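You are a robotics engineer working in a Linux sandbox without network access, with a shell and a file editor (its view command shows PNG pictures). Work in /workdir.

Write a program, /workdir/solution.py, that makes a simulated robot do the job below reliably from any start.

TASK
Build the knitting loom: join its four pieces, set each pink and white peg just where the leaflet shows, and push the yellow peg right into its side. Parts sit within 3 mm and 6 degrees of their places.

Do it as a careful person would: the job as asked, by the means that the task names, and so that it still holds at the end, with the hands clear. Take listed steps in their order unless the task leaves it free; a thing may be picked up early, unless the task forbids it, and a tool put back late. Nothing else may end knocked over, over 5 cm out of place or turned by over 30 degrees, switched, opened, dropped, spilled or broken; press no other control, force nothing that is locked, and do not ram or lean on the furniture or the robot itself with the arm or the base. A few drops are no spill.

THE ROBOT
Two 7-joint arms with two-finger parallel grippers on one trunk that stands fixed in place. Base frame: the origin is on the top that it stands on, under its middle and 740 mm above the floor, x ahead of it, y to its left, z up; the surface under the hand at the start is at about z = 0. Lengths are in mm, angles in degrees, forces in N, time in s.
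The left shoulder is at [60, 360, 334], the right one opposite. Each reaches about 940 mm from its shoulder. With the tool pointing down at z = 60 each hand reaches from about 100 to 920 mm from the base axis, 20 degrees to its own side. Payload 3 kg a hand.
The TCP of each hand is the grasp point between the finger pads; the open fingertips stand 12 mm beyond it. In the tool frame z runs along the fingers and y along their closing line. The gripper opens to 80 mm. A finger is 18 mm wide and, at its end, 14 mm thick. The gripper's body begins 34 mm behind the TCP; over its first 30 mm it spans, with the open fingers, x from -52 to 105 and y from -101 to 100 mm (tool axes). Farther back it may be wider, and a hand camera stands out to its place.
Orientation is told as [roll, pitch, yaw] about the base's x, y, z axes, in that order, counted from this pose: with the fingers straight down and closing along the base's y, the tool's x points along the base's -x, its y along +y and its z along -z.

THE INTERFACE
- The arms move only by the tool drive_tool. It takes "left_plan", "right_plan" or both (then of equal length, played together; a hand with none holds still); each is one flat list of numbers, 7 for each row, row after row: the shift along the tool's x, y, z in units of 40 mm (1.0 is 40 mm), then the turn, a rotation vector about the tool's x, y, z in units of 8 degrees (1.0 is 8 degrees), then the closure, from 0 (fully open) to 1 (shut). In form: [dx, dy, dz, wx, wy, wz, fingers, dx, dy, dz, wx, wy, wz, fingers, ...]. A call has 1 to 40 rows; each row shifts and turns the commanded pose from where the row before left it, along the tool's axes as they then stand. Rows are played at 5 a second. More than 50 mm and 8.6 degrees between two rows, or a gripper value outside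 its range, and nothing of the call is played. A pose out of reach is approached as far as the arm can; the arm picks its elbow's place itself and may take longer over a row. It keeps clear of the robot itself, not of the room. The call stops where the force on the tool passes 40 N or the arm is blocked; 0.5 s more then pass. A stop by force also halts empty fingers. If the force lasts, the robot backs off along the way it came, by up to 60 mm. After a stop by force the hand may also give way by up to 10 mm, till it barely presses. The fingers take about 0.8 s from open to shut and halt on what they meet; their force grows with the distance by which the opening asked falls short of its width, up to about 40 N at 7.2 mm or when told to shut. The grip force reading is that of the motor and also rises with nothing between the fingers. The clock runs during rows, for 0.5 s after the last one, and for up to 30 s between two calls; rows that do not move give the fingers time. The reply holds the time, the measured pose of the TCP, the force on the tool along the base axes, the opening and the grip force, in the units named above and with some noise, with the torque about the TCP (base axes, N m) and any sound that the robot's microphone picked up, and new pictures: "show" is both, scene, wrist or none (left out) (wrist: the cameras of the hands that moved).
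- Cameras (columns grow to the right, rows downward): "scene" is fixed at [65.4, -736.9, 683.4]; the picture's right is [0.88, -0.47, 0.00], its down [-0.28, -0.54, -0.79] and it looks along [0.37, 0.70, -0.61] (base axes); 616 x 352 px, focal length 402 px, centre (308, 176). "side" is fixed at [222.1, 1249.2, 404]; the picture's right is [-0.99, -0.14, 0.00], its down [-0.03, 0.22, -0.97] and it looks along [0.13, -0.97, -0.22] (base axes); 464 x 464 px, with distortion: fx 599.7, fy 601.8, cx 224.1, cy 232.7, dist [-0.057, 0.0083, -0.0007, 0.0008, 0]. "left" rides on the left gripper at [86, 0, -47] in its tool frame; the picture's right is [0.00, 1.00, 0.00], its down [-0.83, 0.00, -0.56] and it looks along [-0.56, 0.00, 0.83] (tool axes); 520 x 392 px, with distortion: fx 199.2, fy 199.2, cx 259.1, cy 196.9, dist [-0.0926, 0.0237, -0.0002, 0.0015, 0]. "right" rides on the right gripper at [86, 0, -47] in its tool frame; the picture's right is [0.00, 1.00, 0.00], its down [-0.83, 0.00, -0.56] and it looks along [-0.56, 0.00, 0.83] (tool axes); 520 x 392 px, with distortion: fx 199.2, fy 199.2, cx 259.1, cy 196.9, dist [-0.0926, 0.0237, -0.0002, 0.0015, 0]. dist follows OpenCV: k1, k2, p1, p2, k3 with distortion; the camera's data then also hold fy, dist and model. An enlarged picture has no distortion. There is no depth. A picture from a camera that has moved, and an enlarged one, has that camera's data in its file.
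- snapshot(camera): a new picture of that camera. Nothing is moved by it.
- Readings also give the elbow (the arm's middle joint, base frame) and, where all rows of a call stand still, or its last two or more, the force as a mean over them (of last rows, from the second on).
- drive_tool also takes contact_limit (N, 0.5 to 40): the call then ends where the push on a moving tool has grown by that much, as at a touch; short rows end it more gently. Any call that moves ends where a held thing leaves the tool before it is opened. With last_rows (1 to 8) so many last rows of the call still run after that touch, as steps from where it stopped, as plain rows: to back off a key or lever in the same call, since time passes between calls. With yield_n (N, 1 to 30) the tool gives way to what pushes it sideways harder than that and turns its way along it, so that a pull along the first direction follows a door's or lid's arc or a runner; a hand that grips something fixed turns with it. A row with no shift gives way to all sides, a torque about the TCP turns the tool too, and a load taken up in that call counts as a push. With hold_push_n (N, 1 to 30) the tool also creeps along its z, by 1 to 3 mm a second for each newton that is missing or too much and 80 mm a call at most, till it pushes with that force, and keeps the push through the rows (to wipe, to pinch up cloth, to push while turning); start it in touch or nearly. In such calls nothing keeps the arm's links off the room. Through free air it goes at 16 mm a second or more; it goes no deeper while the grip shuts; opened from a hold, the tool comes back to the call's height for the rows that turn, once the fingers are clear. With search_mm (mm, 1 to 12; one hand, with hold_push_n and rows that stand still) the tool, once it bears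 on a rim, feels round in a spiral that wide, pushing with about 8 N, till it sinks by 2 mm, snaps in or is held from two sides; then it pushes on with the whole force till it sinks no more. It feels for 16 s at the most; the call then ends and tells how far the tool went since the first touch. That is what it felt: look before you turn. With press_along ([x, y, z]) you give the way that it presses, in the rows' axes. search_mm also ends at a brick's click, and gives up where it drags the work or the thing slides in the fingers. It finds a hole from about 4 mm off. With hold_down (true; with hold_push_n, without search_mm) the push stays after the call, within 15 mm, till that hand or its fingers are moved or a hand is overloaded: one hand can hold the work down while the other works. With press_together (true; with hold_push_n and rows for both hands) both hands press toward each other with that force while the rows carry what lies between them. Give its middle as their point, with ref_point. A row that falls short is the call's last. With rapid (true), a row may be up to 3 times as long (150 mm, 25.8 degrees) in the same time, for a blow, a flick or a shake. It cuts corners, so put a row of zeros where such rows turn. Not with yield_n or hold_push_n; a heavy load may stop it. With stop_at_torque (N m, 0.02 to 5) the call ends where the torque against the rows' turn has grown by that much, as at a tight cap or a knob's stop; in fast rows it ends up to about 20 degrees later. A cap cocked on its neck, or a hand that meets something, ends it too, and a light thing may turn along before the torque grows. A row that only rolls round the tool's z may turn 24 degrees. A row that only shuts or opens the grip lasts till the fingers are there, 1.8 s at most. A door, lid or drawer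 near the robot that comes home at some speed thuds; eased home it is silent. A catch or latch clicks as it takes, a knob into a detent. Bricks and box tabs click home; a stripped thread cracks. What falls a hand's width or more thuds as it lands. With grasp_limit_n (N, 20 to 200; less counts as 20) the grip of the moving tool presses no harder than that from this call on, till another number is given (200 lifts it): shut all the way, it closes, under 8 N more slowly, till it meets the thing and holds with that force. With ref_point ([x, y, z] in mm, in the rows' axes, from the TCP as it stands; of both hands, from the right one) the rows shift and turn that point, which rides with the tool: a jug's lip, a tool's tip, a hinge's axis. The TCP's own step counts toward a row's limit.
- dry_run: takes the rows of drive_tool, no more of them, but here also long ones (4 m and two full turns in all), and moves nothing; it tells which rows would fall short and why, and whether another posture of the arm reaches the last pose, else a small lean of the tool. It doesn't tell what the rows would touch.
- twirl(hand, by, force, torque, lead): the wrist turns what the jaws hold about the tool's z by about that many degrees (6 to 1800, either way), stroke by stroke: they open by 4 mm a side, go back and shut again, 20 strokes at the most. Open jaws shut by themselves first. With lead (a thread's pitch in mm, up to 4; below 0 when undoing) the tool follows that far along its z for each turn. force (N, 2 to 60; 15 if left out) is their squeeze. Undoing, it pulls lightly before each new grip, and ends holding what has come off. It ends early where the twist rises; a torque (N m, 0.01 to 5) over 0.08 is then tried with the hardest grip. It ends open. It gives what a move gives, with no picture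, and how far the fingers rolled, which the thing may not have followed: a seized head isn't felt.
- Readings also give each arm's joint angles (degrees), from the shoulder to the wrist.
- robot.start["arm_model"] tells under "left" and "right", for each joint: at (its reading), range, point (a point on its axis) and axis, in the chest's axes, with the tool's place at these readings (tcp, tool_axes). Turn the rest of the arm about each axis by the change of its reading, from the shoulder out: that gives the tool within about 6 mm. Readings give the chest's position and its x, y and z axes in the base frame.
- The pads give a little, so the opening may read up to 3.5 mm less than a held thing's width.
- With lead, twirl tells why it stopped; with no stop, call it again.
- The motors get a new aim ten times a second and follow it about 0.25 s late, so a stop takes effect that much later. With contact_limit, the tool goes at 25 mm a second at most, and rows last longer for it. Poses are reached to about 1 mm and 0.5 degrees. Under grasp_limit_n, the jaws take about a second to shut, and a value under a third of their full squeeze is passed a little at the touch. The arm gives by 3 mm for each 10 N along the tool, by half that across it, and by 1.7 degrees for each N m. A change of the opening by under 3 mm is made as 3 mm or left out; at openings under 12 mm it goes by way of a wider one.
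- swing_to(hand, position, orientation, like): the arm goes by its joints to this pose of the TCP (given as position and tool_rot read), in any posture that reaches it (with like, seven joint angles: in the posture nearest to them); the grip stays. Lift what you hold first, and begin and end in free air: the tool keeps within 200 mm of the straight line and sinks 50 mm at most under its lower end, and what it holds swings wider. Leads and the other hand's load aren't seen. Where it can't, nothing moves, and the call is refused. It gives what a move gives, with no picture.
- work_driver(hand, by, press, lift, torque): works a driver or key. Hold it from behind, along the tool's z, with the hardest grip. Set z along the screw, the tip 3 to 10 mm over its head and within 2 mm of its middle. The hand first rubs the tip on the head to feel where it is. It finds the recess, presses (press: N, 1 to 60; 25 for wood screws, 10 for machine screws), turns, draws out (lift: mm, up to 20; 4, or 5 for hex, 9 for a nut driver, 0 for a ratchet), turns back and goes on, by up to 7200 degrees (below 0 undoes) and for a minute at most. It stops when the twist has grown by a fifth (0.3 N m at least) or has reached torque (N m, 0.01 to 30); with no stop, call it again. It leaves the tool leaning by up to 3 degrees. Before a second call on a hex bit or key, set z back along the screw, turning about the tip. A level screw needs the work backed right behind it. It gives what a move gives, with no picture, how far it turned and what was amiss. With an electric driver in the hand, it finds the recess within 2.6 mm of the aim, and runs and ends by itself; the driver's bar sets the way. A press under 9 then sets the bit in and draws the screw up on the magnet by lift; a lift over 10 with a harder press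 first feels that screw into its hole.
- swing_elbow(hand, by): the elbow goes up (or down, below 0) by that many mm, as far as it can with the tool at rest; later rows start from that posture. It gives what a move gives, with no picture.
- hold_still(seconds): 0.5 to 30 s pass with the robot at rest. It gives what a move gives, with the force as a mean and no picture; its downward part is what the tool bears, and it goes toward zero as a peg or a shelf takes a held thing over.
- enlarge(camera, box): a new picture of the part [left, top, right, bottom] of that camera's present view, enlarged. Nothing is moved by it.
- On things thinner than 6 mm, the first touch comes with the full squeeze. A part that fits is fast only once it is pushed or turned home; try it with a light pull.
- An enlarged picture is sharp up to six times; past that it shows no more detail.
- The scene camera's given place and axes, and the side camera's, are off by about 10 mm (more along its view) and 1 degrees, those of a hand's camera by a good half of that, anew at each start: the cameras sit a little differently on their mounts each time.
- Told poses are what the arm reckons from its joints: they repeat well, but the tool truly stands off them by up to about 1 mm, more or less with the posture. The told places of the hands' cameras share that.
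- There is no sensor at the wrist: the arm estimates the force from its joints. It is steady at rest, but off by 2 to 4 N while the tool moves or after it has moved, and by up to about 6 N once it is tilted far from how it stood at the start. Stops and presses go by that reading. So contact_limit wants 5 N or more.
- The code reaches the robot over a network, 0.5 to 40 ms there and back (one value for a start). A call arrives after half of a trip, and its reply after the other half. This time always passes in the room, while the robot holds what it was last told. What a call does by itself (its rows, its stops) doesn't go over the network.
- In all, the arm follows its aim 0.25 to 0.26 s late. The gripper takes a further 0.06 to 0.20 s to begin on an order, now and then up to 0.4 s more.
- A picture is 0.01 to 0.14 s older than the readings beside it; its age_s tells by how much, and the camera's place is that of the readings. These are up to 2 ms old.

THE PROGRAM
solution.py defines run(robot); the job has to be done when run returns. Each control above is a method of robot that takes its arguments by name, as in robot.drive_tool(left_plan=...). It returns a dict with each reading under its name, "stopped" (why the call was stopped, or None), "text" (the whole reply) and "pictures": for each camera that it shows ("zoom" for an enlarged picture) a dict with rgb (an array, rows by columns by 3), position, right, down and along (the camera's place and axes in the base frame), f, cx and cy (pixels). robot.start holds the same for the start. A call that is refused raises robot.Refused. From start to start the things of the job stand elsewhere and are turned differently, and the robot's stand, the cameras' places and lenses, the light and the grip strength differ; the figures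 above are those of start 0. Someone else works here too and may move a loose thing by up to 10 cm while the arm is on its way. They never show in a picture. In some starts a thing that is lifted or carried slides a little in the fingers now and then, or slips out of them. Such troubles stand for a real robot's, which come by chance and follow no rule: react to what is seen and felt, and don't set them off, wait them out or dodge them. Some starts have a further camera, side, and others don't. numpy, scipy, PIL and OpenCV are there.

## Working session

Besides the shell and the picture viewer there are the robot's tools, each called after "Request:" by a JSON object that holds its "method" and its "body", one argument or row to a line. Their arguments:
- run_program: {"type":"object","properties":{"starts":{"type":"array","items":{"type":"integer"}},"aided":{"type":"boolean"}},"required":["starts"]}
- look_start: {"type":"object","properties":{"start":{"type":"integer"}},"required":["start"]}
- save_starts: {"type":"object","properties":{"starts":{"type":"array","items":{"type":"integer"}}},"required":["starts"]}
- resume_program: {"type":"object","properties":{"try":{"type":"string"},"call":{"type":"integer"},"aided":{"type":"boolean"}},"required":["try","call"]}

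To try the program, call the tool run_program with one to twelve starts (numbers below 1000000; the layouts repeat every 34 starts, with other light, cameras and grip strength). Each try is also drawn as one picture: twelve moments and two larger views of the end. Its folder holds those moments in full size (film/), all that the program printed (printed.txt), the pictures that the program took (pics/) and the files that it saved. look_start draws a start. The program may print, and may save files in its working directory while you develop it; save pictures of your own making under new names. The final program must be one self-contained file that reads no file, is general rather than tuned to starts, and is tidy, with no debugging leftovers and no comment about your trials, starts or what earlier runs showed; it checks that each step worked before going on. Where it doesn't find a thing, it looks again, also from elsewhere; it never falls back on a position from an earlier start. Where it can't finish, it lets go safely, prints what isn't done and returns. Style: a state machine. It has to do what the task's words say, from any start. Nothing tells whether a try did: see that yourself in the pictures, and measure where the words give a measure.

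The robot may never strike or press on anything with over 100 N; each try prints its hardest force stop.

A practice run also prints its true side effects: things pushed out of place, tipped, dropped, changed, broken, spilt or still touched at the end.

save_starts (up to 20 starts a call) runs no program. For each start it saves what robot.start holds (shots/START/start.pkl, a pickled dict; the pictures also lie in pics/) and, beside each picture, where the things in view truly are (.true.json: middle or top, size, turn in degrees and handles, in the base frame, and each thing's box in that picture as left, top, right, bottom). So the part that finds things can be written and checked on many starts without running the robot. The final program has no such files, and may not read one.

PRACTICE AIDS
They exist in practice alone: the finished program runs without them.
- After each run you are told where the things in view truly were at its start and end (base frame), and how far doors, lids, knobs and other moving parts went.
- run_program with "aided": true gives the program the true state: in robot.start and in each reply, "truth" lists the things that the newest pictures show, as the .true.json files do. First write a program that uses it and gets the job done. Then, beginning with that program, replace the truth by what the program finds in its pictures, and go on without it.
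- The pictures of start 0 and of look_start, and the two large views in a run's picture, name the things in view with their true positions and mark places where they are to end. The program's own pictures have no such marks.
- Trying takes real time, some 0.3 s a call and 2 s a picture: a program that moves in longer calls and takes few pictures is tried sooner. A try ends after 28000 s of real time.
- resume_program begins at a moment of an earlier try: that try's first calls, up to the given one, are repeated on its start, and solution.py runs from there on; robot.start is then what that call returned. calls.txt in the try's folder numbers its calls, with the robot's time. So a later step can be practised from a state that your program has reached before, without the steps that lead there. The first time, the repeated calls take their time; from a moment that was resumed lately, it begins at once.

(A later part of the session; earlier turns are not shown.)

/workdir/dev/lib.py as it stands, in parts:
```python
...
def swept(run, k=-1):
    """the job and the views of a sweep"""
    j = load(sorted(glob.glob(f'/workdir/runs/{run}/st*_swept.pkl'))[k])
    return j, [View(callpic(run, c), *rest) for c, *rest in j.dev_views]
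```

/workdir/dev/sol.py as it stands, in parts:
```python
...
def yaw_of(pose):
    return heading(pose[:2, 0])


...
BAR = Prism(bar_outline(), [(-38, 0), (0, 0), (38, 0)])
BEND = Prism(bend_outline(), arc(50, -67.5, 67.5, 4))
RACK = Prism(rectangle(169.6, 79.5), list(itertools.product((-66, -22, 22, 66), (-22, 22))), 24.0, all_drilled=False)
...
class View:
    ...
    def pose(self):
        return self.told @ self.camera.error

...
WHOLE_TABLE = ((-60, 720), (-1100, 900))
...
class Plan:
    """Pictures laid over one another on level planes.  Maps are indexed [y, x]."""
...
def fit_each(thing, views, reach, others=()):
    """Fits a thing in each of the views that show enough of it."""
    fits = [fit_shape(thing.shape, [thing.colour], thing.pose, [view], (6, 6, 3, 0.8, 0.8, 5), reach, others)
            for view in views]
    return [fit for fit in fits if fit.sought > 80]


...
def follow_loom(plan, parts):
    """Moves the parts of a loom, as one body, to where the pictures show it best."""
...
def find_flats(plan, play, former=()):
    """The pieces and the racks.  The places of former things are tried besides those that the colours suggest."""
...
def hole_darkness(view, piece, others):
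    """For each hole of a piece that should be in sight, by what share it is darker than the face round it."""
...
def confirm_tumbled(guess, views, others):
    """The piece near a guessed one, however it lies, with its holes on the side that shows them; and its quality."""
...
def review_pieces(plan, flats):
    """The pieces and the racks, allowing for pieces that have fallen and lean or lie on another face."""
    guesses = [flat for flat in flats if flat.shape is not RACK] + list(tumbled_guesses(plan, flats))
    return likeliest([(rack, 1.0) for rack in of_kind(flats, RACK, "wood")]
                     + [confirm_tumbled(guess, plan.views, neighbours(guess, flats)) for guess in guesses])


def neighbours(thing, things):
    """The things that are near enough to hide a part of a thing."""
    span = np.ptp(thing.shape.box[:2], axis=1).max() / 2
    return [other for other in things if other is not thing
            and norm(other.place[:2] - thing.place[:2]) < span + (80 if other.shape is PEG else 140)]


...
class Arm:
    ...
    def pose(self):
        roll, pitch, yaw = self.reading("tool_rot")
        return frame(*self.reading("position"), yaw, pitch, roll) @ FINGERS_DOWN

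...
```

View /workdir/runs/057_start135/film.png

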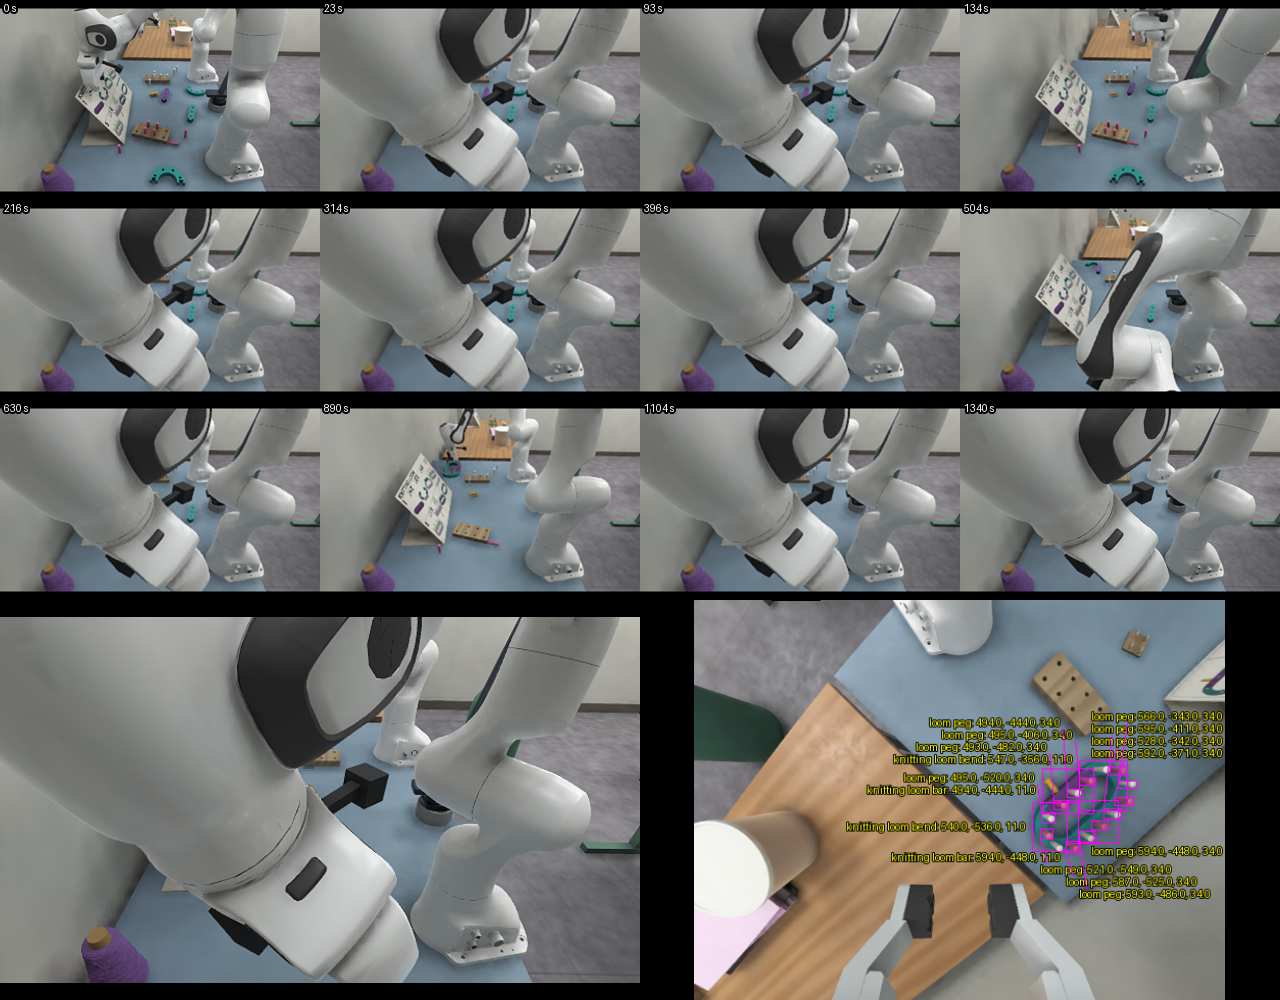

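```bash
cd /workdir && grep -n "" runs/057_start168/log.txt | sed -n '/CHOOSE call 137/,/CHOOSE call 245/p' | cut -c1-200 | head -90; ls runs/057_start168/d01[34]*.jpg runs/057_start168/d02[0-3]*.jpg
```

```text
154:CHOOSE call 137 clock 194.8 real 364
155:  task teal bar [430. -39.   0.] -> teal bar [484. 553.   0.] left cost 0.3 pick [-47. 544.  14. -81.  -0.   0.] put [  25.  466.   15. -100.    0.   -0.]
156:FETCH call 138 clock 194.8 real 364
157:      fit 141 P teal r 6 q 0.96 n 233 [-0.2   0.58 -0.25] [-0.13  0.12 -0.06]
158:      fit 144 P teal r 3 q 0.91 n 208 [ 0.08  0.22 -0.16] [ 0.08  0.04 -0.03]
159:CARRY call 145 clock 206.6 real 373
160:    ! 146 drive_tool stopped in row 4 (left hand): the held thing left the tool; the commanded pose is now the   [([429.8, -38.9, 99.5], [-1.5, 0.7, 0.9])]
161:  TROUBLE the left hand did not arrive: stopped in row 4 (left hand): the held thing left the tool; the commanded pose is now the measured one
162:RECOVER call 146 clock 207.6 real 374
163:SURVEY call 149 clock 211.2 real 376
164:  found {'wood_f': 3, 'teal_f': 3, 'purple_f': 1, 'pink': 7, 'white': 7, 'yellow': 1} lying 0 seated 0 MB 441
165:CHOOSE call 200 clock 244.6 real 441
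166:PLAN_SITE call 200 clock 244.6 real 441
167:  site [315. -75.] 120.0
168:CHOOSE call 200 clock 244.6 real 487
169:  task teal bar [432. -38.   0.] -> spot [ 510. -495.    0.] right cost 0.99 pick [ 41. 491.  14.  10.  -0.   0.] put [-17. 470.  14.  17.  -0.   0.]
170:FETCH call 201 clock 244.6 real 498
171:      fit 204 P teal r 6 q 0.99 n 233 [-0.99 -0.93  0.  ] [ 0.06  0.05 -0.04]
172:      fit 207 P teal r 3 q 0.88 n 215 [ 0.33 -0.11 -0.55] [ 0.33 -0.05 -0.06]
173:CARRY call 209 clock 286.4 real 506
174:      fit 211 P teal r 2 q 0.94 n 193 [0.26 0.02 0.14] [-0.45 -0.19 -0.11]
175:      fit 213 P teal r 2 q 0.94 n 193 [ 0.23 -0.04  0.2 ] [-0.47 -0.23 -0.07]
176:AIM call 214 clock 294.7 real 518
177:      fit 215 P teal r 2 q 0.94 n 193 [0.23 0.   0.14] [-0.5  -0.26 -0.11]
178:LAY call 215 clock 294.7 real 518
179:RELEASE call 217 clock 297.7 real 522
180:CHECK call 219 clock 299.9 real 523
181:      fit 220 P teal r 6 q 0.99 n 233 [-0.14  0.02 -0.29] [ 0.17 -0.08  0.02]
182:CHOOSE call 220 clock 299.9 real 524
183:  task purple bar [388. 527.   0.] -> purple bar [358. -50.   0.] left cost 0.33 pick [ 27. 368.  15.  78.  -3.  -0.] put [-54. 507.  14.  -6.  -0.   0.]
184:FETCH call 223 clock 304.8 real 526
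185:      fit 226 P purple r 6 q 1.0 n 209 [-0.92 -0.01 -1.29] [-2.55 -1.09 -0.45]
186:      fit 229 P purple r 3 q 0.97 n 177 [ 0.15 -1.26 -0.02] [ 0.22  0.09 -0.04]
187:CARRY call 231 clock 314.8 real 532
188:      fit 233 P purple r 2 q 0.88 n 186 [-0.11  0.14 -0.14] [-0.11 -0.31 -0.09]
189:      fit 233 P purple r 2 q 0.63 n 195 [-0.04  0.03 -2.38] [0.02 0.45 0.03]
190:      fit 233 P purple r 2 q 0.17 n 195 [-1.37 -0.6  -1.57] [ 0.48 -2.82 -0.19]
191:      fit 233 P purple r 2 q 0.9 n 186 [0.12 0.11 2.66] [ 0.51 -0.31 -0.15]
192:      fit 235 P purple r 2 q 0.92 n 186 [-0.17  0.19 -0.07] [-0.02 -0.38 -0.1 ]
193:AIM call 236 clock 324.3 real 545
194:      fit 237 P purple r 2 q 0.93 n 186 [ 0.04  0.12 -0.18] [ 0.23 -0.22 -0.12]
195:LAY call 237 clock 324.3 real 546
196:RELEASE call 239 clock 327.1 real 550
197:CHECK call 241 clock 329.6 real 551
198:      fit 242 P purple r 6 q 0.95 n 233 [ 0.1  -0.05 -0.34] [-0.1   0.04  0.04]
199:CHOOSE call 242 clock 329.6 real 552
200:FIND_SIDE_HOLE call 242 clock 329.6 real 552
201:      fit 245 P purple r 6 q 1.0 n 277 [ 1.06  0.96 -0.27] [ 0.59 -0.69 -0.06]
202:  side hole contrast 0.4
203:CHOOSE call 245 clock 334.2 real 555
runs/057_start168/d0130_seat.jpg
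runs/057_start168/d0132_seat.jpg
runs/057_start168/d0134_seat.jpg
runs/057_start168/d0137_check.jpg
runs/057_start168/d0141_fetch.jpg
runs/057_start168/d0144_fetch.jpg
runs/057_start168/d0204_fetch.jpg
runs/057_start168/d0207_fetch.jpg
runs/057_start168/d0211_carry.jpg
runs/057_start168/d0213_carry.jpg
runs/057_start168/d0215_aim.jpg
runs/057_start168/d0220_check.jpg
runs/057_start168/d0226_fetch.jpg
runs/057_start168/d0229_fetch.jpg
runs/057_start168/d0233_carry.jpg
runs/057_start168/d0235_carry.jpg
runs/057_start168/d0237_aim.jpg
```

```bash
cd /workdir && sed -n '/CHOOSE call 640/,/CHOOSE call 762/p' runs/057_start168/log.txt | grep -v "fit .* G " | cut -c1-220 | head -120; cat dev/lib.py
```

```text
CHOOSE call 640 clock 835.2 real 1154
  task white peg [ 281. -465.   -0.] -> white peg 6 [ 351. -174.    7.] right cost 6.0 pick [-25. 245.  41.  -8.  30.   0.] put [ 33. 345.  48. -18.  30.   0.]
FETCH call 641 clock 835.2 real 1161
      fit 644 T white r 6 q 1.0 n 72 [-0.22 -0.23  0.37] [0.16 0.29 0.  ]
      fit 647 T white r 3 q 0.81 n 94 [-0.34  0.22  0.66] [-0.05 -0.05 -0.  ]
CARRY call 648 clock 849.7 real 1167
AIM call 649 clock 853.6 real 1169
      fit 650 T white r 2 q 1.0 n 55 [ 0.62 -0.13 -0.28] [ 0.21 -0.02  0.18]
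ENTER call 650 clock 853.6 real 1170
      fit 652 T white r 2 q 1.0 n 55 [ 0.62 -0.14 -0.33] [ 0.23 -0.09  0.17]
    meas [ 0.6  -0.6  16.9   0.13  0.21 -0.67] F [ 0.  -0.1 -0.2] w 13.3
      fit 654 T white r 2 q 1.0 n 55 [ 0.73 -0.13 -0.41] [ 0.24 -0.15  0.13]
    meas [ 0.51 -0.6  17.52 -0.55  0.14 -0.03] F [ 0.5 -0.2 -0.4] w 13.3
      fit 656 T white r 2 q 1.0 n 55 [ 0.71 -0.11 -0.43] [ 0.14 -0.08  0.22]
    meas [-0.13 -0.01 17.37  0.05 -0.29 -0.24] F [ 0.7 -0.7 -1. ] w 13.3
      fit 658 T white r 2 q 0.97 n 39 [ 0.69 -0.11 -0.53] [ 0.09 -0.09  0.09]
    meas [-0.07  0.04  5.7   0.04 -0.28  0.22] F [1.  0.8 0.2] w 13.3
SEAT call 658 clock 858.8 real 1176
      fit 659 T white r 2 q 1.0 n 40 [ 0.61 -0.13 -0.54] [ 0.16 -0.08  0.07]
    meas [ 0.87 -0.12  5.    0.15 -0.24  0.77] F [1.  0.8 0.2] w 13.3
      fit 661 T white r 2 q 0.94 n 33 [-0.04 -0.17 -1.19] [0.07 0.89 0.03]
    meas [ 1.26 -0.2  -0.14  0.17  1.08  0.92] F [-0.8 -0.4  4. ] w 12.1
RELEASE call 661 clock 860.5 real 1179
      fit 663 T white r 3 q 0.49 n 81 [ 1.1   0.83 -0.74] [-0.12 -1.04 -3.95]
      fit 663 T white r 3 q 0.48 n 83 [ 1.29  5.25 -0.38] [ 2.49  0.51 -0.22]
      fit 663 T white r 3 q 0.49 n 81 [ 1.02 -4.87 -0.72] [-2.92 -0.94 -0.45]
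CHECK call 664 clock 863.1 real 1181
      fit 665 T white r 6 q 1.0 n 64 [ 0.68 -0.17  2.58] [0.17 0.07 0.  ]
CHOOSE call 665 clock 863.1 real 1182
  task white peg [ 351. -173.   11.] -> white peg 6 [ 350. -173.    8.] right cost 0.67 pick [ 33. 345.  45.  -3.  -0.   0.] put [ 33. 345.  42.  -3.  -0.  -0.]
FETCH call 666 clock 863.1 real 1183
      fit 669 T white r 6 q 0.98 n 83 [-1.12 -0.89 -0.72] [ 0.15 -0.24  0.  ]
      fit 672 T white r 3 q 0.89 n 105 [ 0.53  0.23 -1.96] [-0.05 -0.04 -0.  ]
SEAT call 673 clock 872.1 real 1189
      fit 674 T white r 2 q 0.79 n 43 [-0.12 -0.01  0.08] [-0.14  0.72 -0.02]
      fit 674 T white r 2 q 0.78 n 36 [-1.79 -0.12 -1.55] [-0.26  2.29 -0.01]
      fit 674 T white r 2 q 0.12 n 24 [-0.92 -0.34 -0.18] [-0.24  0.13  0.  ]
      fit 674 T white r 2 q 0.27 n 45 [ 0.48  0.09 -0.13] [0.   1.64 0.03]
      fit 674 T white r 9 q 0.75 n 36 [-1.55  0.08  0.51] [-0.46 -0.35 -0.24]
    meas [-0.27  0.15  0.63 -0.03  0.12 -0.79] F [ 0.2 -0.5  0.6] w 11.2
    ! 675 drive_tool stopped in row 2 (right hand): the force on the tool changed by as much as was asked; the   [([350.1, -173.7, 43.9], [0.0, -0.1, 0.6])]
      fit 676 T white r 2 q 0.77 n 43 [-0.29 -0.02  0.18] [-0.08  0.99 -0.02]
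      fit 676 T white r 2 q 0.75 n 36 [-2.01 -0.15 -1.57] [-0.08  1.63 -0.05]
      fit 676 T white r 2 q 0.24 n 25 [-1.26 -0.15 -0.49] [-0.15  0.37 -0.03]
      fit 676 T white r 2 q 0.21 n 43 [ 0.33 -0.3   0.51] [ 0.1  -0.44 -0.03]
      fit 676 T white r 9 q 0.77 n 43 [-1.06 -0.05  0.66] [-0.16  2.59  0.04]
    meas [-0.6  -0.09  0.87 -0.27  0.36 -0.83] F [ 0.  -0.1  0.6] w 11.2
RELEASE call 676 clock 873.5 real 1193
      fit 678 T white r 3 q 0.87 n 104 [-0.23  0.07  0.25] [-0.1  -0.03 -0.66]
      fit 678 T white r 3 q 0.09 n 75 [ 1.54 -0.81 -1.32] [-1.32  3.75 -0.18]
      fit 678 T white r 3 q 0.07 n 103 [ 0.81 -1.71  0.66] [ 0.71 -1.99  0.16]
CHECK call 679 clock 876.4 real 1196
      fit 680 T white r 6 q 1.0 n 85 [-0.23  0.11  1.2 ] [-0.06  0.02  0.  ]
  seated white peg 6 misfit 1.2 [-0.09 -0.24  1.2 ]
CHOOSE call 680 clock 876.4 real 1196
  task white peg [ 314. -402.    9.] -> white peg 2 [318.  16.   8.] right cost 6.18 pick [ -9. 257.  50.  26.  29.   0.] put [ 56. 455.  49.  79.  30.  -0.]
FETCH call 681 clock 876.4 real 1200
      fit 684 T white r 6 q 0.92 n 65 [-0.41  0.28  0.5 ] [-0.07  0.4   0.  ]
      fit 687 T white r 3 q 0.85 n 81 [-0.14 -0.19  0.82] [-0.07  0.14 -0.  ]
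CARRY call 688 clock 886.4 real 1205
AIM call 689 clock 891.1 real 1209
      fit 690 T white r 2 q 0.88 n 52 [ 0.3   0.69 -0.37] [-1.59 -0.22 -0.85]
      fit 690 T white r 2 q 0.34 n 50 [-0.72  1.01 -0.46] [-0.66 -1.08 -0.35]
      fit 690 T white r 2 q 0.45 n 42 [-2.03  0.67 -0.85] [-0.97 -0.93 -0.55]
      fit 690 T white r 2 q 0.93 n 57 [1.01 0.82 0.98] [-1.57 -0.91 -0.92]
ENTER call 690 clock 891.1 real 1210
      fit 692 T white r 2 q 0.9 n 51 [ 0.46  0.65 -0.48] [-1.44 -0.16 -0.82]
    meas [-0.93  0.68 18.75 -0.27  0.41 -0.12] F [ 1.   0.  -0.2] w 12.7
      fit 694 T white r 2 q 0.84 n 51 [ 0.35  0.63 -0.38] [-1.4  -0.13 -0.73]
      fit 694 T white r 2 q 0.35 n 51 [-0.68  0.89 -0.48] [-0.41 -0.81 -0.23]
      fit 694 T white r 2 q 0.58 n 26 [-2.47 -0.17 -1.06] [-0.68 -0.98 -0.44]
      fit 694 T white r 2 q 0.93 n 55 [0.78 0.81 1.1 ] [-1.36 -0.74 -0.84]
      fit 694 T white r 9 q 0.96 n 52 [ 1.62  0.71 -1.12] [-1.52 -0.68 -0.68]
    meas [-0.59 -0.04 16.61 -0.34  0.11 -0.06] F [ 1.5 -0.3 -0.1] w 12.7
      fit 696 T white r 2 q 0.94 n 50 [ 0.81  0.62 -0.68] [-1.42 -0.41 -0.74]
    meas [-0.89 -0.04 17.49 -0.26 -0.18  0.09] F [ 1.5 -0.3 -0.2] w 12.7
      fit 698 T white r 2 q 0.84 n 51 [ 0.31  0.54 -0.42] [-1.2  -0.07 -0.6 ]
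      fit 698 T white r 2 q 0.37 n 35 [-0.94  0.5  -0.65] [ 0.52 -1.39  0.28]
      fit 698 T white r 2 q 0.46 n 26 [-2.54 -0.22 -0.73] [-0.62 -1.63 -0.35]
      fit 698 T white r 2 q 0.98 n 53 [0.65 0.69 1.09] [-1.21 -0.73 -0.66]
    meas [-0.38  0.25 16.94 -0.02 -0.02 -0.18] F [ 0.7 -0.9 -0.4] w 12.7
      fit 700 T white r 2 q 0.81 n 37 [-0.86 -0.56 -0.66] [0.96 1.56 0.54]
      fit 700 T white r 2 q 0.29 n 31 [-2.34 -1.09 -0.8 ] [0.74 0.69 0.44]
      fit 700 T white r 2 q 0.12 n 21 [-2.07 -0.25 -0.6 ] [ 0.05 -0.55  0.04]
      fit 700 T white r 2 q 0.65 n 43 [-0.43 -0.3   0.84] [0.92 1.16 0.5 ]
      fit 700 T white r 9 q 0.87 n 38 [-0.56 -0.56 -0.86] [1.02 1.35 0.59]
    meas [ 0.24 -0.01  7.44 -1.26  1.21  0.2 ] F [ 0.4  0.  -1.2] w 11.5
SEAT call 700 clock 897.5 real 1220
      fit 701 T white r 2 q 0.83 n 36 [-0.81 -0.56 -0.64] [0.81 1.69 0.47]
      fit 701 T white r 2 q 0.38 n 32 [-2.05 -1.   -0.87] [0.77 0.45 0.47]
      fit 701 T white r 2 q 0.32 n 23 [-0.86 -0.63 -0.32] [-0.2  -0.74 -0.11]
      fit 701 T white r 2 q 0.65 n 43 [-0.1  -0.27  0.64] [0.99 0.63 0.53]
      fit 701 T white r 9 q 0.84 n 37 [-0.73 -0.58 -0.72] [0.87 1.63 0.53]
    meas [ 0.13  0.05  7.56 -1.06  1.46  0.08] F [ 0.4  0.  -1.2] w 11.5
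    ! 702 drive_tool stopped in row 6 (right hand): the force on the tool changed by as much as was asked; the   [([319.3, 16.4, 46.6], [-0.2, 0.0, 0.4])]
      fit 703 T white r 2 q 0.74 n 38 [-0.86 -0.49 -0.64] [0.76 1.46 0.5 ]
      fit 703 T white r 2 q 0.1 n 30 [-1.01  0.24 -0.77] [0.09 1.12 0.07]
      fit 703 T white r 2 q 0.16 n 16 [ 0.45 -0.4   0.07] [-0.12 -0.19 -0.07]
      fit 703 T white r 2 q 0.64 n 42 [-0.81 -0.42  0.86] [1.14 1.18 0.68]
      fit 703 T white r 9 q 0.74 n 38 [-0.79 -0.53 -0.86] [1.04 1.84 0.56]
      fit 703 T white r 12 q 0.62 n 40 [ 3.44  0.03 -7.3 ] [-0.66  3.15 -0.62]
    meas [ 0.18  0.01  1.51 -1.26  0.47  0.32] F [-0.2  0.   0.4] w 11.5
    ! 704 drive_tool stopped in row 2 (right hand): the force on the tool changed by as much as was asked; the   [([319.3, 16.4, 46.6], [-0.2, -0.9, -0.2])]
      fit 705 T white r 2 q 0.75 n 36 [-0.71 -0.51 -0.69] [0.85 1.39 0.52]
      fit 705 T white r 2 q 0.1 n 30 [-1.19  0.18 -0.86] [-0.03  1.01 -0.03]
      fit 705 T white r 2 q 0.16 n 16 [ 0.46 -0.4   0.07] [-0.15 -0.24 -0.09]
      fit 705 T white r 2 q 0.73 n 41 [-0.97 -0.47  0.94] [1.18 1.45 0.72]
      fit 705 T white r 9 q 0.7 n 37 [-0.62 -0.56 -0.97] [1.04 1.83 0.64]
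    meas [-0.01  0.17  1.87 -1.32  0.89 -0.02] F [-0.2 -0.9 -0.2] w 11.5
    ! 706 drive_tool stopped in row 3 (right hand): the force on the tool changed by as much as was asked; the   [([319.2, 16.5, 46.6], [-0.2, -1.0, -0.4])]
      fit 707 T white r 2 q 0.81 n 37 [-0.88 -0.51 -0.6 ] [0.86 1.72 0.34]
      fit 707 T white r 2 q 0.1 n 30 [-1.36  0.24 -0.65] [0.09 1.11 0.09]
      fit 707 T white r 2 q 0.16 n 16 [ 0.36 -0.31  0.05] [-0.14 -0.23 -0.08]
      fit 707 T white r 2 q 0.67 n 42 [-0.96 -0.43  0.97] [1.08 1.51 0.63]
      fit 707 T white r 9 q 0.84 n 37 [-0.74 -0.51 -0.7 ] [1.03 1.72 0.33]
    meas [-0.21  0.05  2.04 -1.31  1.17  0.24] F [-0.2 -1.  -0.4] w 11.5
  TROUBLE the white peg did not go home
RECOVER call 707 clock 903.2 real 1237
      fit 709 T white r 3 q 0.99 n 81 [ 0.34 -0.53  0.45] [-0.36 -1.47 -1.08]
      fit 709 T white r 3 q 0.41 n 79 [-0.11  4.11  0.07] [ 4.26 -3.25 -0.15]
import sys, json, glob, os
from PIL import Image
exec(open('/workdir/dev/sol.py').read()); exec(open('/workdir/dev/tail.py').read())
DEV.log = sys.stdout; DEV.state = 'survey'
def pic(path):
    d = json.load(open(path[:-4] + '.json')); d['rgb'] = np.array(Image.open(path).convert('RGB')); return d
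def load(name):
    class U(pickle.Unpickler):
        def persistent_load(s, k): return None if k == 'robot' else _G[k]
        def find_class(s, m, n): return globals()[n] if m == '<run_path>' else super().find_class(m, n)
    return U(open(name, 'rb')).load()[0]
_PM = {}
def callpic(run, call):
    """the picture taken at a call of a run"""
    if run not in _PM:
        calls = [int(l.split()[0]) for l in open(f'/workdir/runs/{run}/calls.txt') if 'enlarge' in l]
        files = sorted(glob.glob(f'/workdir/runs/{run}/pics/*_zoom.png'), key=lambda f: int(os.path.basename(f).split('_')[0]))
        _PM[run] = dict(zip(calls[::-1], files[::-1]))
    return pic(_PM[run][call])
def before(run, call, state):
    fs = sorted(glob.glob(f'/workdir/runs/{run}/st*_{state}.pkl'))
    return load([x for x in fs if int(x.split('/st')[-1][:4]) < call][-1])
def swept(run, k=-1):
    """the job and the views of a sweep"""
    j = load(sorted(glob.glob(f'/workdir/runs/{run}/st*_swept.pkl'))[k])
    return j, [View(callpic(run, c), *rest) for c, *rest in j.dev_views]
```

```bash
cd /workdir && sed -n '/CHOOSE call 56/,/CHOOSE call 119/p' runs/057_start135/log.txt | cut -c1-220 | head -20; echo ...; sed -n '/CHOOSE call 257/,/CHOOSE call 409/p' runs/057_start135/log.txt | cut -c1-220; ls runs/057_start135/d0[23]*.jpg | tr '\n' ' '; cat dev/f5.py; cat dev/mont.py
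```

```text
CHOOSE call 56 clock 71.1 real 187
PLAN_SITE call 56 clock 71.1 real 187
  site [ 540. -450.] -90.0
CHOOSE call 56 clock 71.1 real 270
  task purple bar [ 291. -103.    0.] -> purple bar [ 490. -450.    0.] right cost 1.39 pick [ 46. 330.  14.  34.  -0.   0.] put [ -9. 436.  14. -81.  -0.   0.]
FETCH call 57 clock 71.1 real 277
      fit 60 P purple r 6 q 0.98 n 226 [-0.78 -0.26 -0.16] [ 0.02 -0.    0.02]
    ! 62 drive_tool stopped in row 4 (right hand): the force on the tool changed by as much as was asked; the   [([286.8, -121.1, 33.7], [0.7, 0.2, 4.7])]
  TROUBLE the right hand did not arrive: stopped in row 4 (right hand): the force on the tool changed by as much as was asked; the commanded pose now lies on the row's line, as far along as the tool got
RECOVER call 62 clock 101.6 real 282
SURVEY call 65 clock 104.9 real 284
  found {'wood_f': 3, 'teal_f': 3, 'purple_f': 1, 'pink': 7, 'white': 7, 'yellow': 1} lying 1 seated 0 MB 439
CHOOSE call 116 clock 137.9 real 355
FIND_SIDE_HOLE call 116 clock 137.9 real 355
      fit 119 P purple r 6 q 0.95 n 270 [-0.37 -0.32  0.03] [-0.09 -0.49 -0.12]
  side hole contrast 0.35
CHOOSE call 119 clock 172.6 real 368
CHOOSE call 569 clock 806.4 real 1119
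  task pink peg [346. 243.  11.] -> pink peg 4 [ 586. -527.    8.] right cost 0.69 pick [ 65. 668.  45.  37.   0.   0.] put [-18. 552.  42.  32.   0.  -0.]
FETCH call 570 clock 806.4 real 1124
...
CHOOSE call 257 clock 398.4 real 665
  task teal bend [291. 463.   0.] -> spot [313.  29.   0.] left cost 3.69 pick [ 16. 283.  16.  40.  15.   0.] put [-59. 413.  16.  -1.  15.   0.]
FETCH call 260 clock 403.8 real 669
      fit 263 P teal r 6 q 0.95 n 241 [ 0.06 -0.3   0.17] [-0.08 -0.09 -0.09]
      fit 266 P teal r 3 q 0.81 n 208 [0.01 0.25 0.26] [-0.18  0.09  0.02]
CARRY call 267 clock 412.3 real 674
    ! 268 drive_tool stopped in row 4 (left hand): the held thing left the tool; the commanded pose is now the   [([331.8, 435.3, 101.8], [-0.3, 0.1, 0.0])]
  TROUBLE the left hand did not arrive: stopped in row 4 (left hand): the held thing left the tool; the commanded pose is now the measured one
RECOVER call 268 clock 413.6 real 675
SURVEY call 271 clock 417.2 real 677
  found {'wood_f': 3, 'purple_f': 1, 'teal_f': 3, 'pink': 7, 'white': 7, 'yellow': 1} lying 1 seated 2 MB 442
CHOOSE call 322 clock 448.8 real 749
  task teal bend [350. 517.  66.] -> spot [405. 536.  65.] left cost 18.0 pick [ 32. 373.  50. -45. -41. -24.] put [  24.  429.   52. -100.  -41.  -20.]
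FETCH call 323 clock 448.8 real 759
      fit 326 P teal r 6 q 0.71 n 264 [ 0.47  0.33 -0.22] [ 0.28 -0.18  0.05]
      fit 329 P teal r 3 q 0.84 n 187 [ 0.29  0.08 -0.34] [ 0.07  0.15 -0.23]
CARRY call 331 clock 489.7 real 766
      fit 333 P teal r 2 q 0.11 n 189 [-0.41 -0.01 -0.23] [-0.4  -1.68 -0.75]
      fit 333 P teal r 2 q 0.13 n 188 [ 0.06  0.08 -0.16] [-0.46 -0.15  0.51]
      fit 333 P teal r 2 q 0.15 n 191 [-0.46 -0.26 -0.13] [-0.63  0.1  -1.12]
      fit 333 P teal r 2 q 0.13 n 182 [ 0.32  0.18 -0.16] [ 0.05 -0.3  -0.64]
      fit 333 P teal r 9 q 0.11 n 189 [-1.4   0.29 -1.54] [ 0.1 -5.3 -0.2]
      fit 333 P teal r 12 q 0.14 n 174 [1.85 0.96 2.36] [0.01 1.31 0.54]
  TROUBLE the teal bend is not seen in the hand
RECOVER call 333 clock 491.0 real 768
    ! 335 drive_tool stopped in row 35 (left hand): the force on the tool changed by as much as was asked; the   [([380.2, 555.9, 84.6], [0.2, 0.9, 1.9])]
SURVEY call 338 clock 504.3 real 777
  found {'wood_f': 3, 'teal_f': 3, 'purple_f': 1, 'pink': 7, 'white': 7, 'yellow': 1} lying 1 seated 2 MB 443
CHOOSE call 389 clock 536.9 real 851
  task teal bend [370. 522.  65.] -> spot [314.  17.   0.] left cost 6.91 pick [ 33. 386.  56. -53. -49. -17.] put [-50. 466.  17. -55.  40.   0.]
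FETCH call 390 clock 536.9 real 863
      fit 393 P teal r 6 q 0.73 n 256 [ 0.39 -0.48 -0.52] [-0.69  1.   -0.18]
      fit 396 P teal r 3 q 0.82 n 227 [0.15 0.03 0.36] [0.1  0.05 0.21]
CARRY call 398 clock 578.0 real 871
      fit 400 P teal r 2 q 0.25 n 215 [1.02 0.75 0.05] [-0.12  1.38  0.42]
      fit 400 P teal r 2 q 0.7 n 221 [-0.78  0.62  0.09] [-1.03 -0.45  1.68]
      fit 400 P teal r 2 q 0.29 n 227 [-2.06 -0.82 -0.1 ] [ 0.7  -2.04  0.03]
      fit 400 P teal r 2 q 0.09 n 211 [ 0.17 -0.03 -0.11] [0.1  0.94 0.01]
      fit 400 P teal r 9 q 0.84 n 220 [1.6  1.6  1.44] [-1.51 -0.41  1.71]
      fit 400 P teal r 12 q 0.83 n 222 [-4.34 -0.11 -3.64] [-1.53 -0.35  1.72]
      fit 402 P teal r 2 q 0.91 n 220 [ 0.09  0.06 -0.01] [ 0.07 -0.19  0.18]
AIM call 403 clock 589.8 real 884
      fit 404 P teal r 2 q 0.9 n 220 [ 0.09  0.05 -0.03] [ 0.06 -0.08  0.18]
      fit 404 P teal r 2 q 0.86 n 221 [ 1.98  0.07 -2.23] [-0.03 -0.04  0.17]
      fit 404 P teal r 2 q 0.24 n 225 [ 2.71  0.19 -2.17] [-0.71  0.94 -0.09]
      fit 404 P teal r 2 q 0.72 n 218 [-1.64  0.03  1.79] [ 0.71 -0.79  0.54]
LAY call 404 clock 589.8 real 885
RELEASE call 406 clock 592.5 real 887
CHECK call 408 clock 594.8 real 889
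      fit 409 P teal r 6 q 0.95 n 240 [ 0.57 -0.2   0.42] [-0.08 -0.04  0.09]
CHOOSE call 409 clock 594.8 real 889
runs/057_start135/d0204_check.jpg runs/057_start135/d0207_find_side_hole.jpg runs/057_start135/d0214_fetch.jpg runs/057_start135/d0217_fetch.jpg runs/057_start135/d0220_carry.jpg runs/057_start135/d0222_carry.jpg runs/057_start135/d0224_aim.jpg runs/057_start135/d0229_check.jpg runs/057_start135/d0235_fetch.jpg runs/057_start135/d0238_fetch.jpg runs/057_start135/d0241_carry.jpg runs/057_start135/d0243_carry.jpg runs/057_start135/d0245_aim.jpg runs/057_start135/d0247_enter.jpg runs/057_start135/d0249_enter.jpg runs/057_start135/d0251_enter.jpg runs/057_start135/d0252_seat.jpg runs/057_start135/d0254_seat.jpg runs/057_start135/d0257_check.jpg runs/057_start135/d0263_fetch.jpg runs/057_start135/d0266_fetch.jpg runs/057_start135/d0326_fetch.jpg runs/057_start135/d0329_fetch.jpg runs/057_start135/d0333_carry.jpg runs/057_start135/d0393_fetch.jpg runs/057_start135/d0396_fetch.jpg exec(open('/workdir/dev/ksim.py').read().split("if __name__ == '__main__':\n    if sys.argv[1] == 'one'")[0])
def go(job, n=6):
    for _ in range(n):
        seats = next(s for s in ([s for s in step if s not in job.loom.parts] for step in STEPS) if s)
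        t0 = time.time(); task = next(filter(job.can_do, job.options(seats)), None)
        if task is None: return print('DEAD END', seats[0])
        job.history.append(task)
        print('  ', task.thing.name, task.thing.place.round(), task.berth.seat or 'spot', task.berth.pose[:3, 3].round(), task.berth.pose[2, :3].round(1), task.arm.name, round(task.cost, 1), task.arm.stance(task.pick).round(), task.arm.stance(task.berth.pose @ task.grasp.pose).round(), round(time.time() - t0, 1))
        task.thing.pose = task.berth.pose.copy()
        if task.berth.seat: job.loom.take(task.berth.seat, task.thing); job.loom.settle()
        if len(job.loom.pieces) == 4: return
if __name__ == '__main__':
  for run in sys.argv[1:]:
    j, views = swept(run)
    Job.sweep = lambda self, shift: views
    t0 = time.time(); j.survey(); print('survey', time.time() - t0)
    for t in j.things:
        if t.shape in (BAR, BEND): print(t.name, t.place, t.pose[2, :3], t.tumbled)
    go(j)
import sys,cv2,numpy as np
out,nc,sc=sys.argv[1],int(sys.argv[2]),float(sys.argv[3])
ims=[cv2.imread(f) for f in sys.argv[4:]]
ims=[cv2.resize(i,None,fx=sc,fy=sc,interpolation=cv2.INTER_CUBIC if sc>1 else cv2.INTER_AREA) for i in ims]
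H=max(i.shape[0] for i in ims);W=max(i.shape[1] for i in ims)
M=np.zeros((H*((len(ims)+nc-1)//nc),W*nc,3),np.uint8)
for k,i in enumerate(ims):
    M[k//nc*H:k//nc*H+i.shape[0],k%nc*W:k%nc*W+i.shape[1]]=i
    cv2.putText(M,sys.argv[4+k].split('/')[-1][:-4],(k%nc*W+3,k//nc*H+12),0,0.4,(0,255,255),1)
cv2.imwrite(out,M)
```

```bash
cd /workdir/runs/057_start135 && python3 ../../dev/mont.py /tmp/a.png 3 0.45 d0060_fetch.jpg d0119_find_side_hole.jpg d0326_fetch.jpg d0329_fetch.jpg d0333_carry.jpg d0393_fetch.jpg d0396_fetch.jpg d0400_carry.jpg d0409_check.jpg; sed -n '/CHOOSE call 119/,/CHOOSE call 185/p' log.txt | cut -c1-200 | head; sed -n 55,66p calls.txt | cut -c1-200
```

```text
CHOOSE call 119 clock 172.6 real 368
PLAN_SITE call 119 clock 172.6 real 368
  site [ 540. -450.] -90.0
CHOOSE call 119 clock 172.6 real 404
  task purple bar [ 253. -178.    0.] -> purple bar [ 490. -450.    0.] right cost 2.22 pick [ 45. 282.  16.  30.  15.   0.] put [-14. 444.  16. -76.  15.   0.]
FETCH call 120 clock 172.6 real 412
      fit 123 P purple r 6 q 0.99 n 218 [-0.56  0.15  0.11] [0.04 0.   0.11]
      fit 126 P purple r 3 q 0.98 n 213 [-0.24  0.05 -0.12] [ 0.02 -0.09  0.01]
CARRY call 127 clock 203.4 real 420
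    ! 128 drive_tool stopped in row 4 (right hand): the held thing left the tool; the commanded pose is now the  [([257.6, -159.3, 101.9], [-0.7, -1.0, -1.1])]
55 71.1 s drive_tool
56 71.1 s enlarge
57 93.3 s dry_run
58 94.4 s drive_tool
59 98.8 s drive_tool
60 98.8 s enlarge
61 99.7 s drive_tool
62 101.6 s drive_tool
63 102.3 s drive_tool
64 103.8 s drive_tool
65 104.9 s drive_tool
66 108.0 s drive_tool
```

View /tmp/a.png

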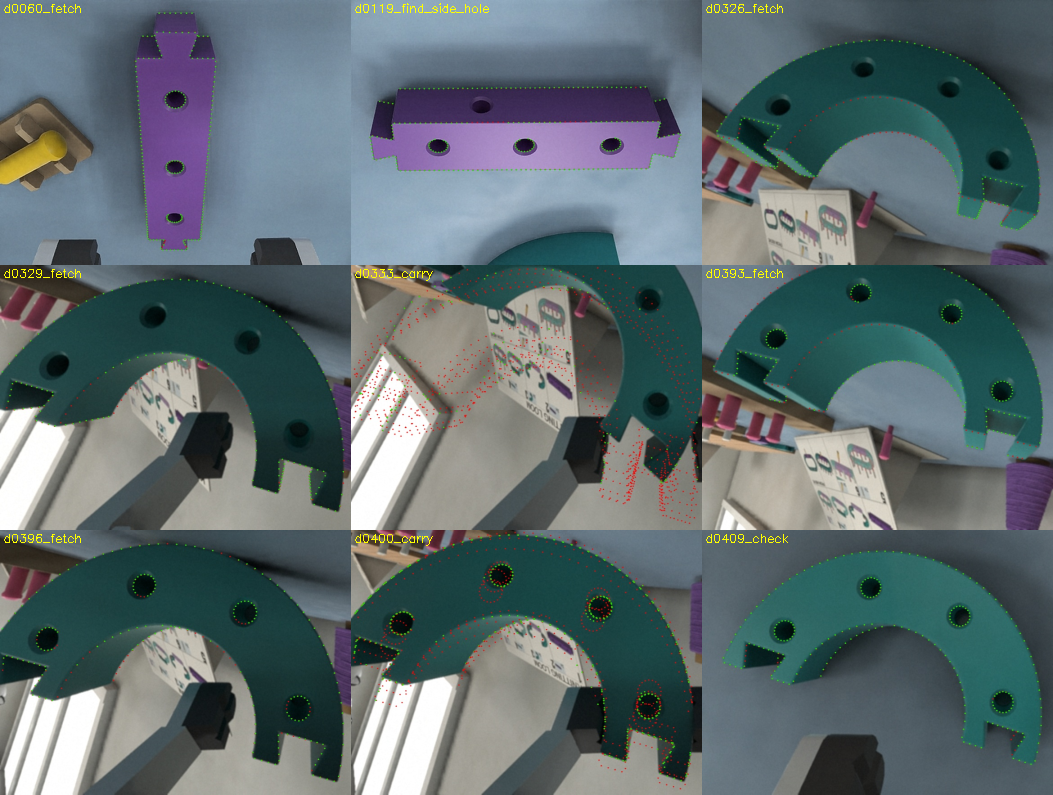

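```bash
cd /workdir && cat > dev/g1.py <<'E'
exec(open('/workdir/dev/lib.py').read())
run=sys.argv[1]; k=int(sys.argv[2])
j,views=swept(run,k)
def show(tag,ts):
    print(tag)
    for t in ts:
        if t.shape in (BAR,BEND): print('  ',t.name,t.place,t.pose[2,:3],round(yaw_of(t.pose),1),t.tumbled)
show('before',j.things)
plan=Plan(views,WHOLE_TABLE)
if len(j.loom.pieces)>1: follow_loom(plan,list(j.loom.parts.values()))
show('followed',j.things)
things=find_flats(plan,5,j.things); show('flats',things)
for t in things:
    if t.shape is RACK: continue
    o=neighbours(t,things)
    fs=fit_each(t,views,5,o)
    c,q=confirm_tumbled(t,views,o)
    print(t.name,[ (round(f.quality,2),f.sought) for f in fs],'->',c.place,c.pose[2,:3],c.tumbled,round(q,2), [hole_darkness(v,t,o).round(2) for v in views if len(hole_darkness(v,t,o))])
things=review_pieces(plan,things); show('reviewed',things)
E
python3 dev/g1.py 057_start168 1
```

```text
before
   teal bar [429.86 -38.31  11.  ] [-0.  0.  1.] 52.1 False
   teal bend [412.41 627.49  10.98] [-0. -0.  1.] 105.3 False
   teal bend [458.76 453.21  11.  ] [-0.  0.  1.] -75.3 False
   purple bar [387.22 527.52  10.78] [-0.  0.  1.] -75.1 False
followed
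   teal bar [429.86 -38.31  11.  ] [-0.  0.  1.] 52.1 False
   teal bend [412.69 627.    10.98] [-0. -0.  1.] 105.4 False
   teal bend [459.37 452.8   11.  ] [0. 0. 1.] -75.1 False
   purple bar [387.69 526.98  10.78] [-0.  0.  1.] -75.0 False
flats
   teal bar [431.6  -38.44  11.  ] [-0.  0.  1.] 50.4 False
   teal bend [459.35 452.93  11.  ] [-0.  0.  1.] -74.9 False
   teal bend [412.59 626.9   11.  ] [-0.  0.  1.] 105.4 False
   purple bar [387.81 527.04  11.  ] [-0.  0.  1.] -74.9 False
teal bar [(np.float64(0.98), 248), (np.float64(0.99), 287), (np.float64(0.99), 234), (np.float64(1.0), 288), (np.float64(0.99), 150), (np.float64(1.0), 288), (np.float64(1.0), 261), (np.float64(0.99), 271)] -> [431.63 -38.48  11.  ] [-0.  0.  1.] False 0.99 [array([0.8 , 0.81, 0.8 ], dtype=float32), array([0.85], dtype=float32), array([0.84, 0.83, 0.81], dtype=float32), array([0.79, 0.81, 0.81], dtype=float32), array([0.77, 0.73, 0.74], dtype=float32), array([0.81], dtype=float32), array([0.81, 0.81, 0.81], dtype=float32), array([0.81, 0.83, 0.82], dtype=float32), array([0.75, 0.76, 0.75], dtype=float32)]
teal bend [(np.float64(0.95), 265), (np.float64(0.93), 268), (np.float64(0.99), 273), (np.float64(0.99), 267)] -> [459.4  452.83  11.  ] [-0.  0.  1.] False 0.96 [array([0.73], dtype=float32), array([0.71, 0.78, 0.78, 0.76], dtype=float32), array([0.69], dtype=float32), array([0.72, 0.69, 0.71, 0.71], dtype=float32), array([0.85, 0.82, 0.84, 0.78], dtype=float32), array([0.76, 0.78, 0.77, 0.74], dtype=float32)]
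teal bend [(np.float64(0.93), 101), (np.float64(0.94), 260), (np.float64(0.98), 121), (np.float64(0.96), 216), (np.float64(0.99), 252)] -> [412.69 626.98  11.  ] [-0.  0.  1.] False 0.96 [array([0.74], dtype=float32), array([0.7 , 0.69, 0.67, 0.63], dtype=float32), array([0.56, 0.6 ], dtype=float32), array([0.79, 0.8 , 0.82], dtype=float32), array([0.74, 0.74, 0.75, 0.77], dtype=float32)]
purple bar [(np.float64(0.8), 248), (np.float64(0.78), 108), (np.float64(0.88), 259), (np.float64(0.88), 177), (np.float64(1.0), 270), (np.float64(1.0), 87)] -> [388.01 526.85  11.38] [-0.06  0.01  1.  ] True 0.91 [array([0.51], dtype=float32), array([0.5 , 0.54, 0.62], dtype=float32), array([0.5], dtype=float32), array([0.7 , 0.72, 0.74], dtype=float32), array([0.78, 0.71], dtype=float32), array([0.78, 0.8 , 0.81], dtype=float32), array([0.72], dtype=float32)]
reviewed
   teal bar [431.63 -38.48  11.  ] [-0.  0.  1.] 50.4 False
   teal bend [459.4  452.83  11.  ] [-0.  0.  1.] -74.9 False
   teal bend [412.69 626.98  11.  ] [-0.  0.  1.] 105.3 False
   purple bar [388.01 526.85  11.38] [-0.06  0.01  1.  ] -74.8 True
```

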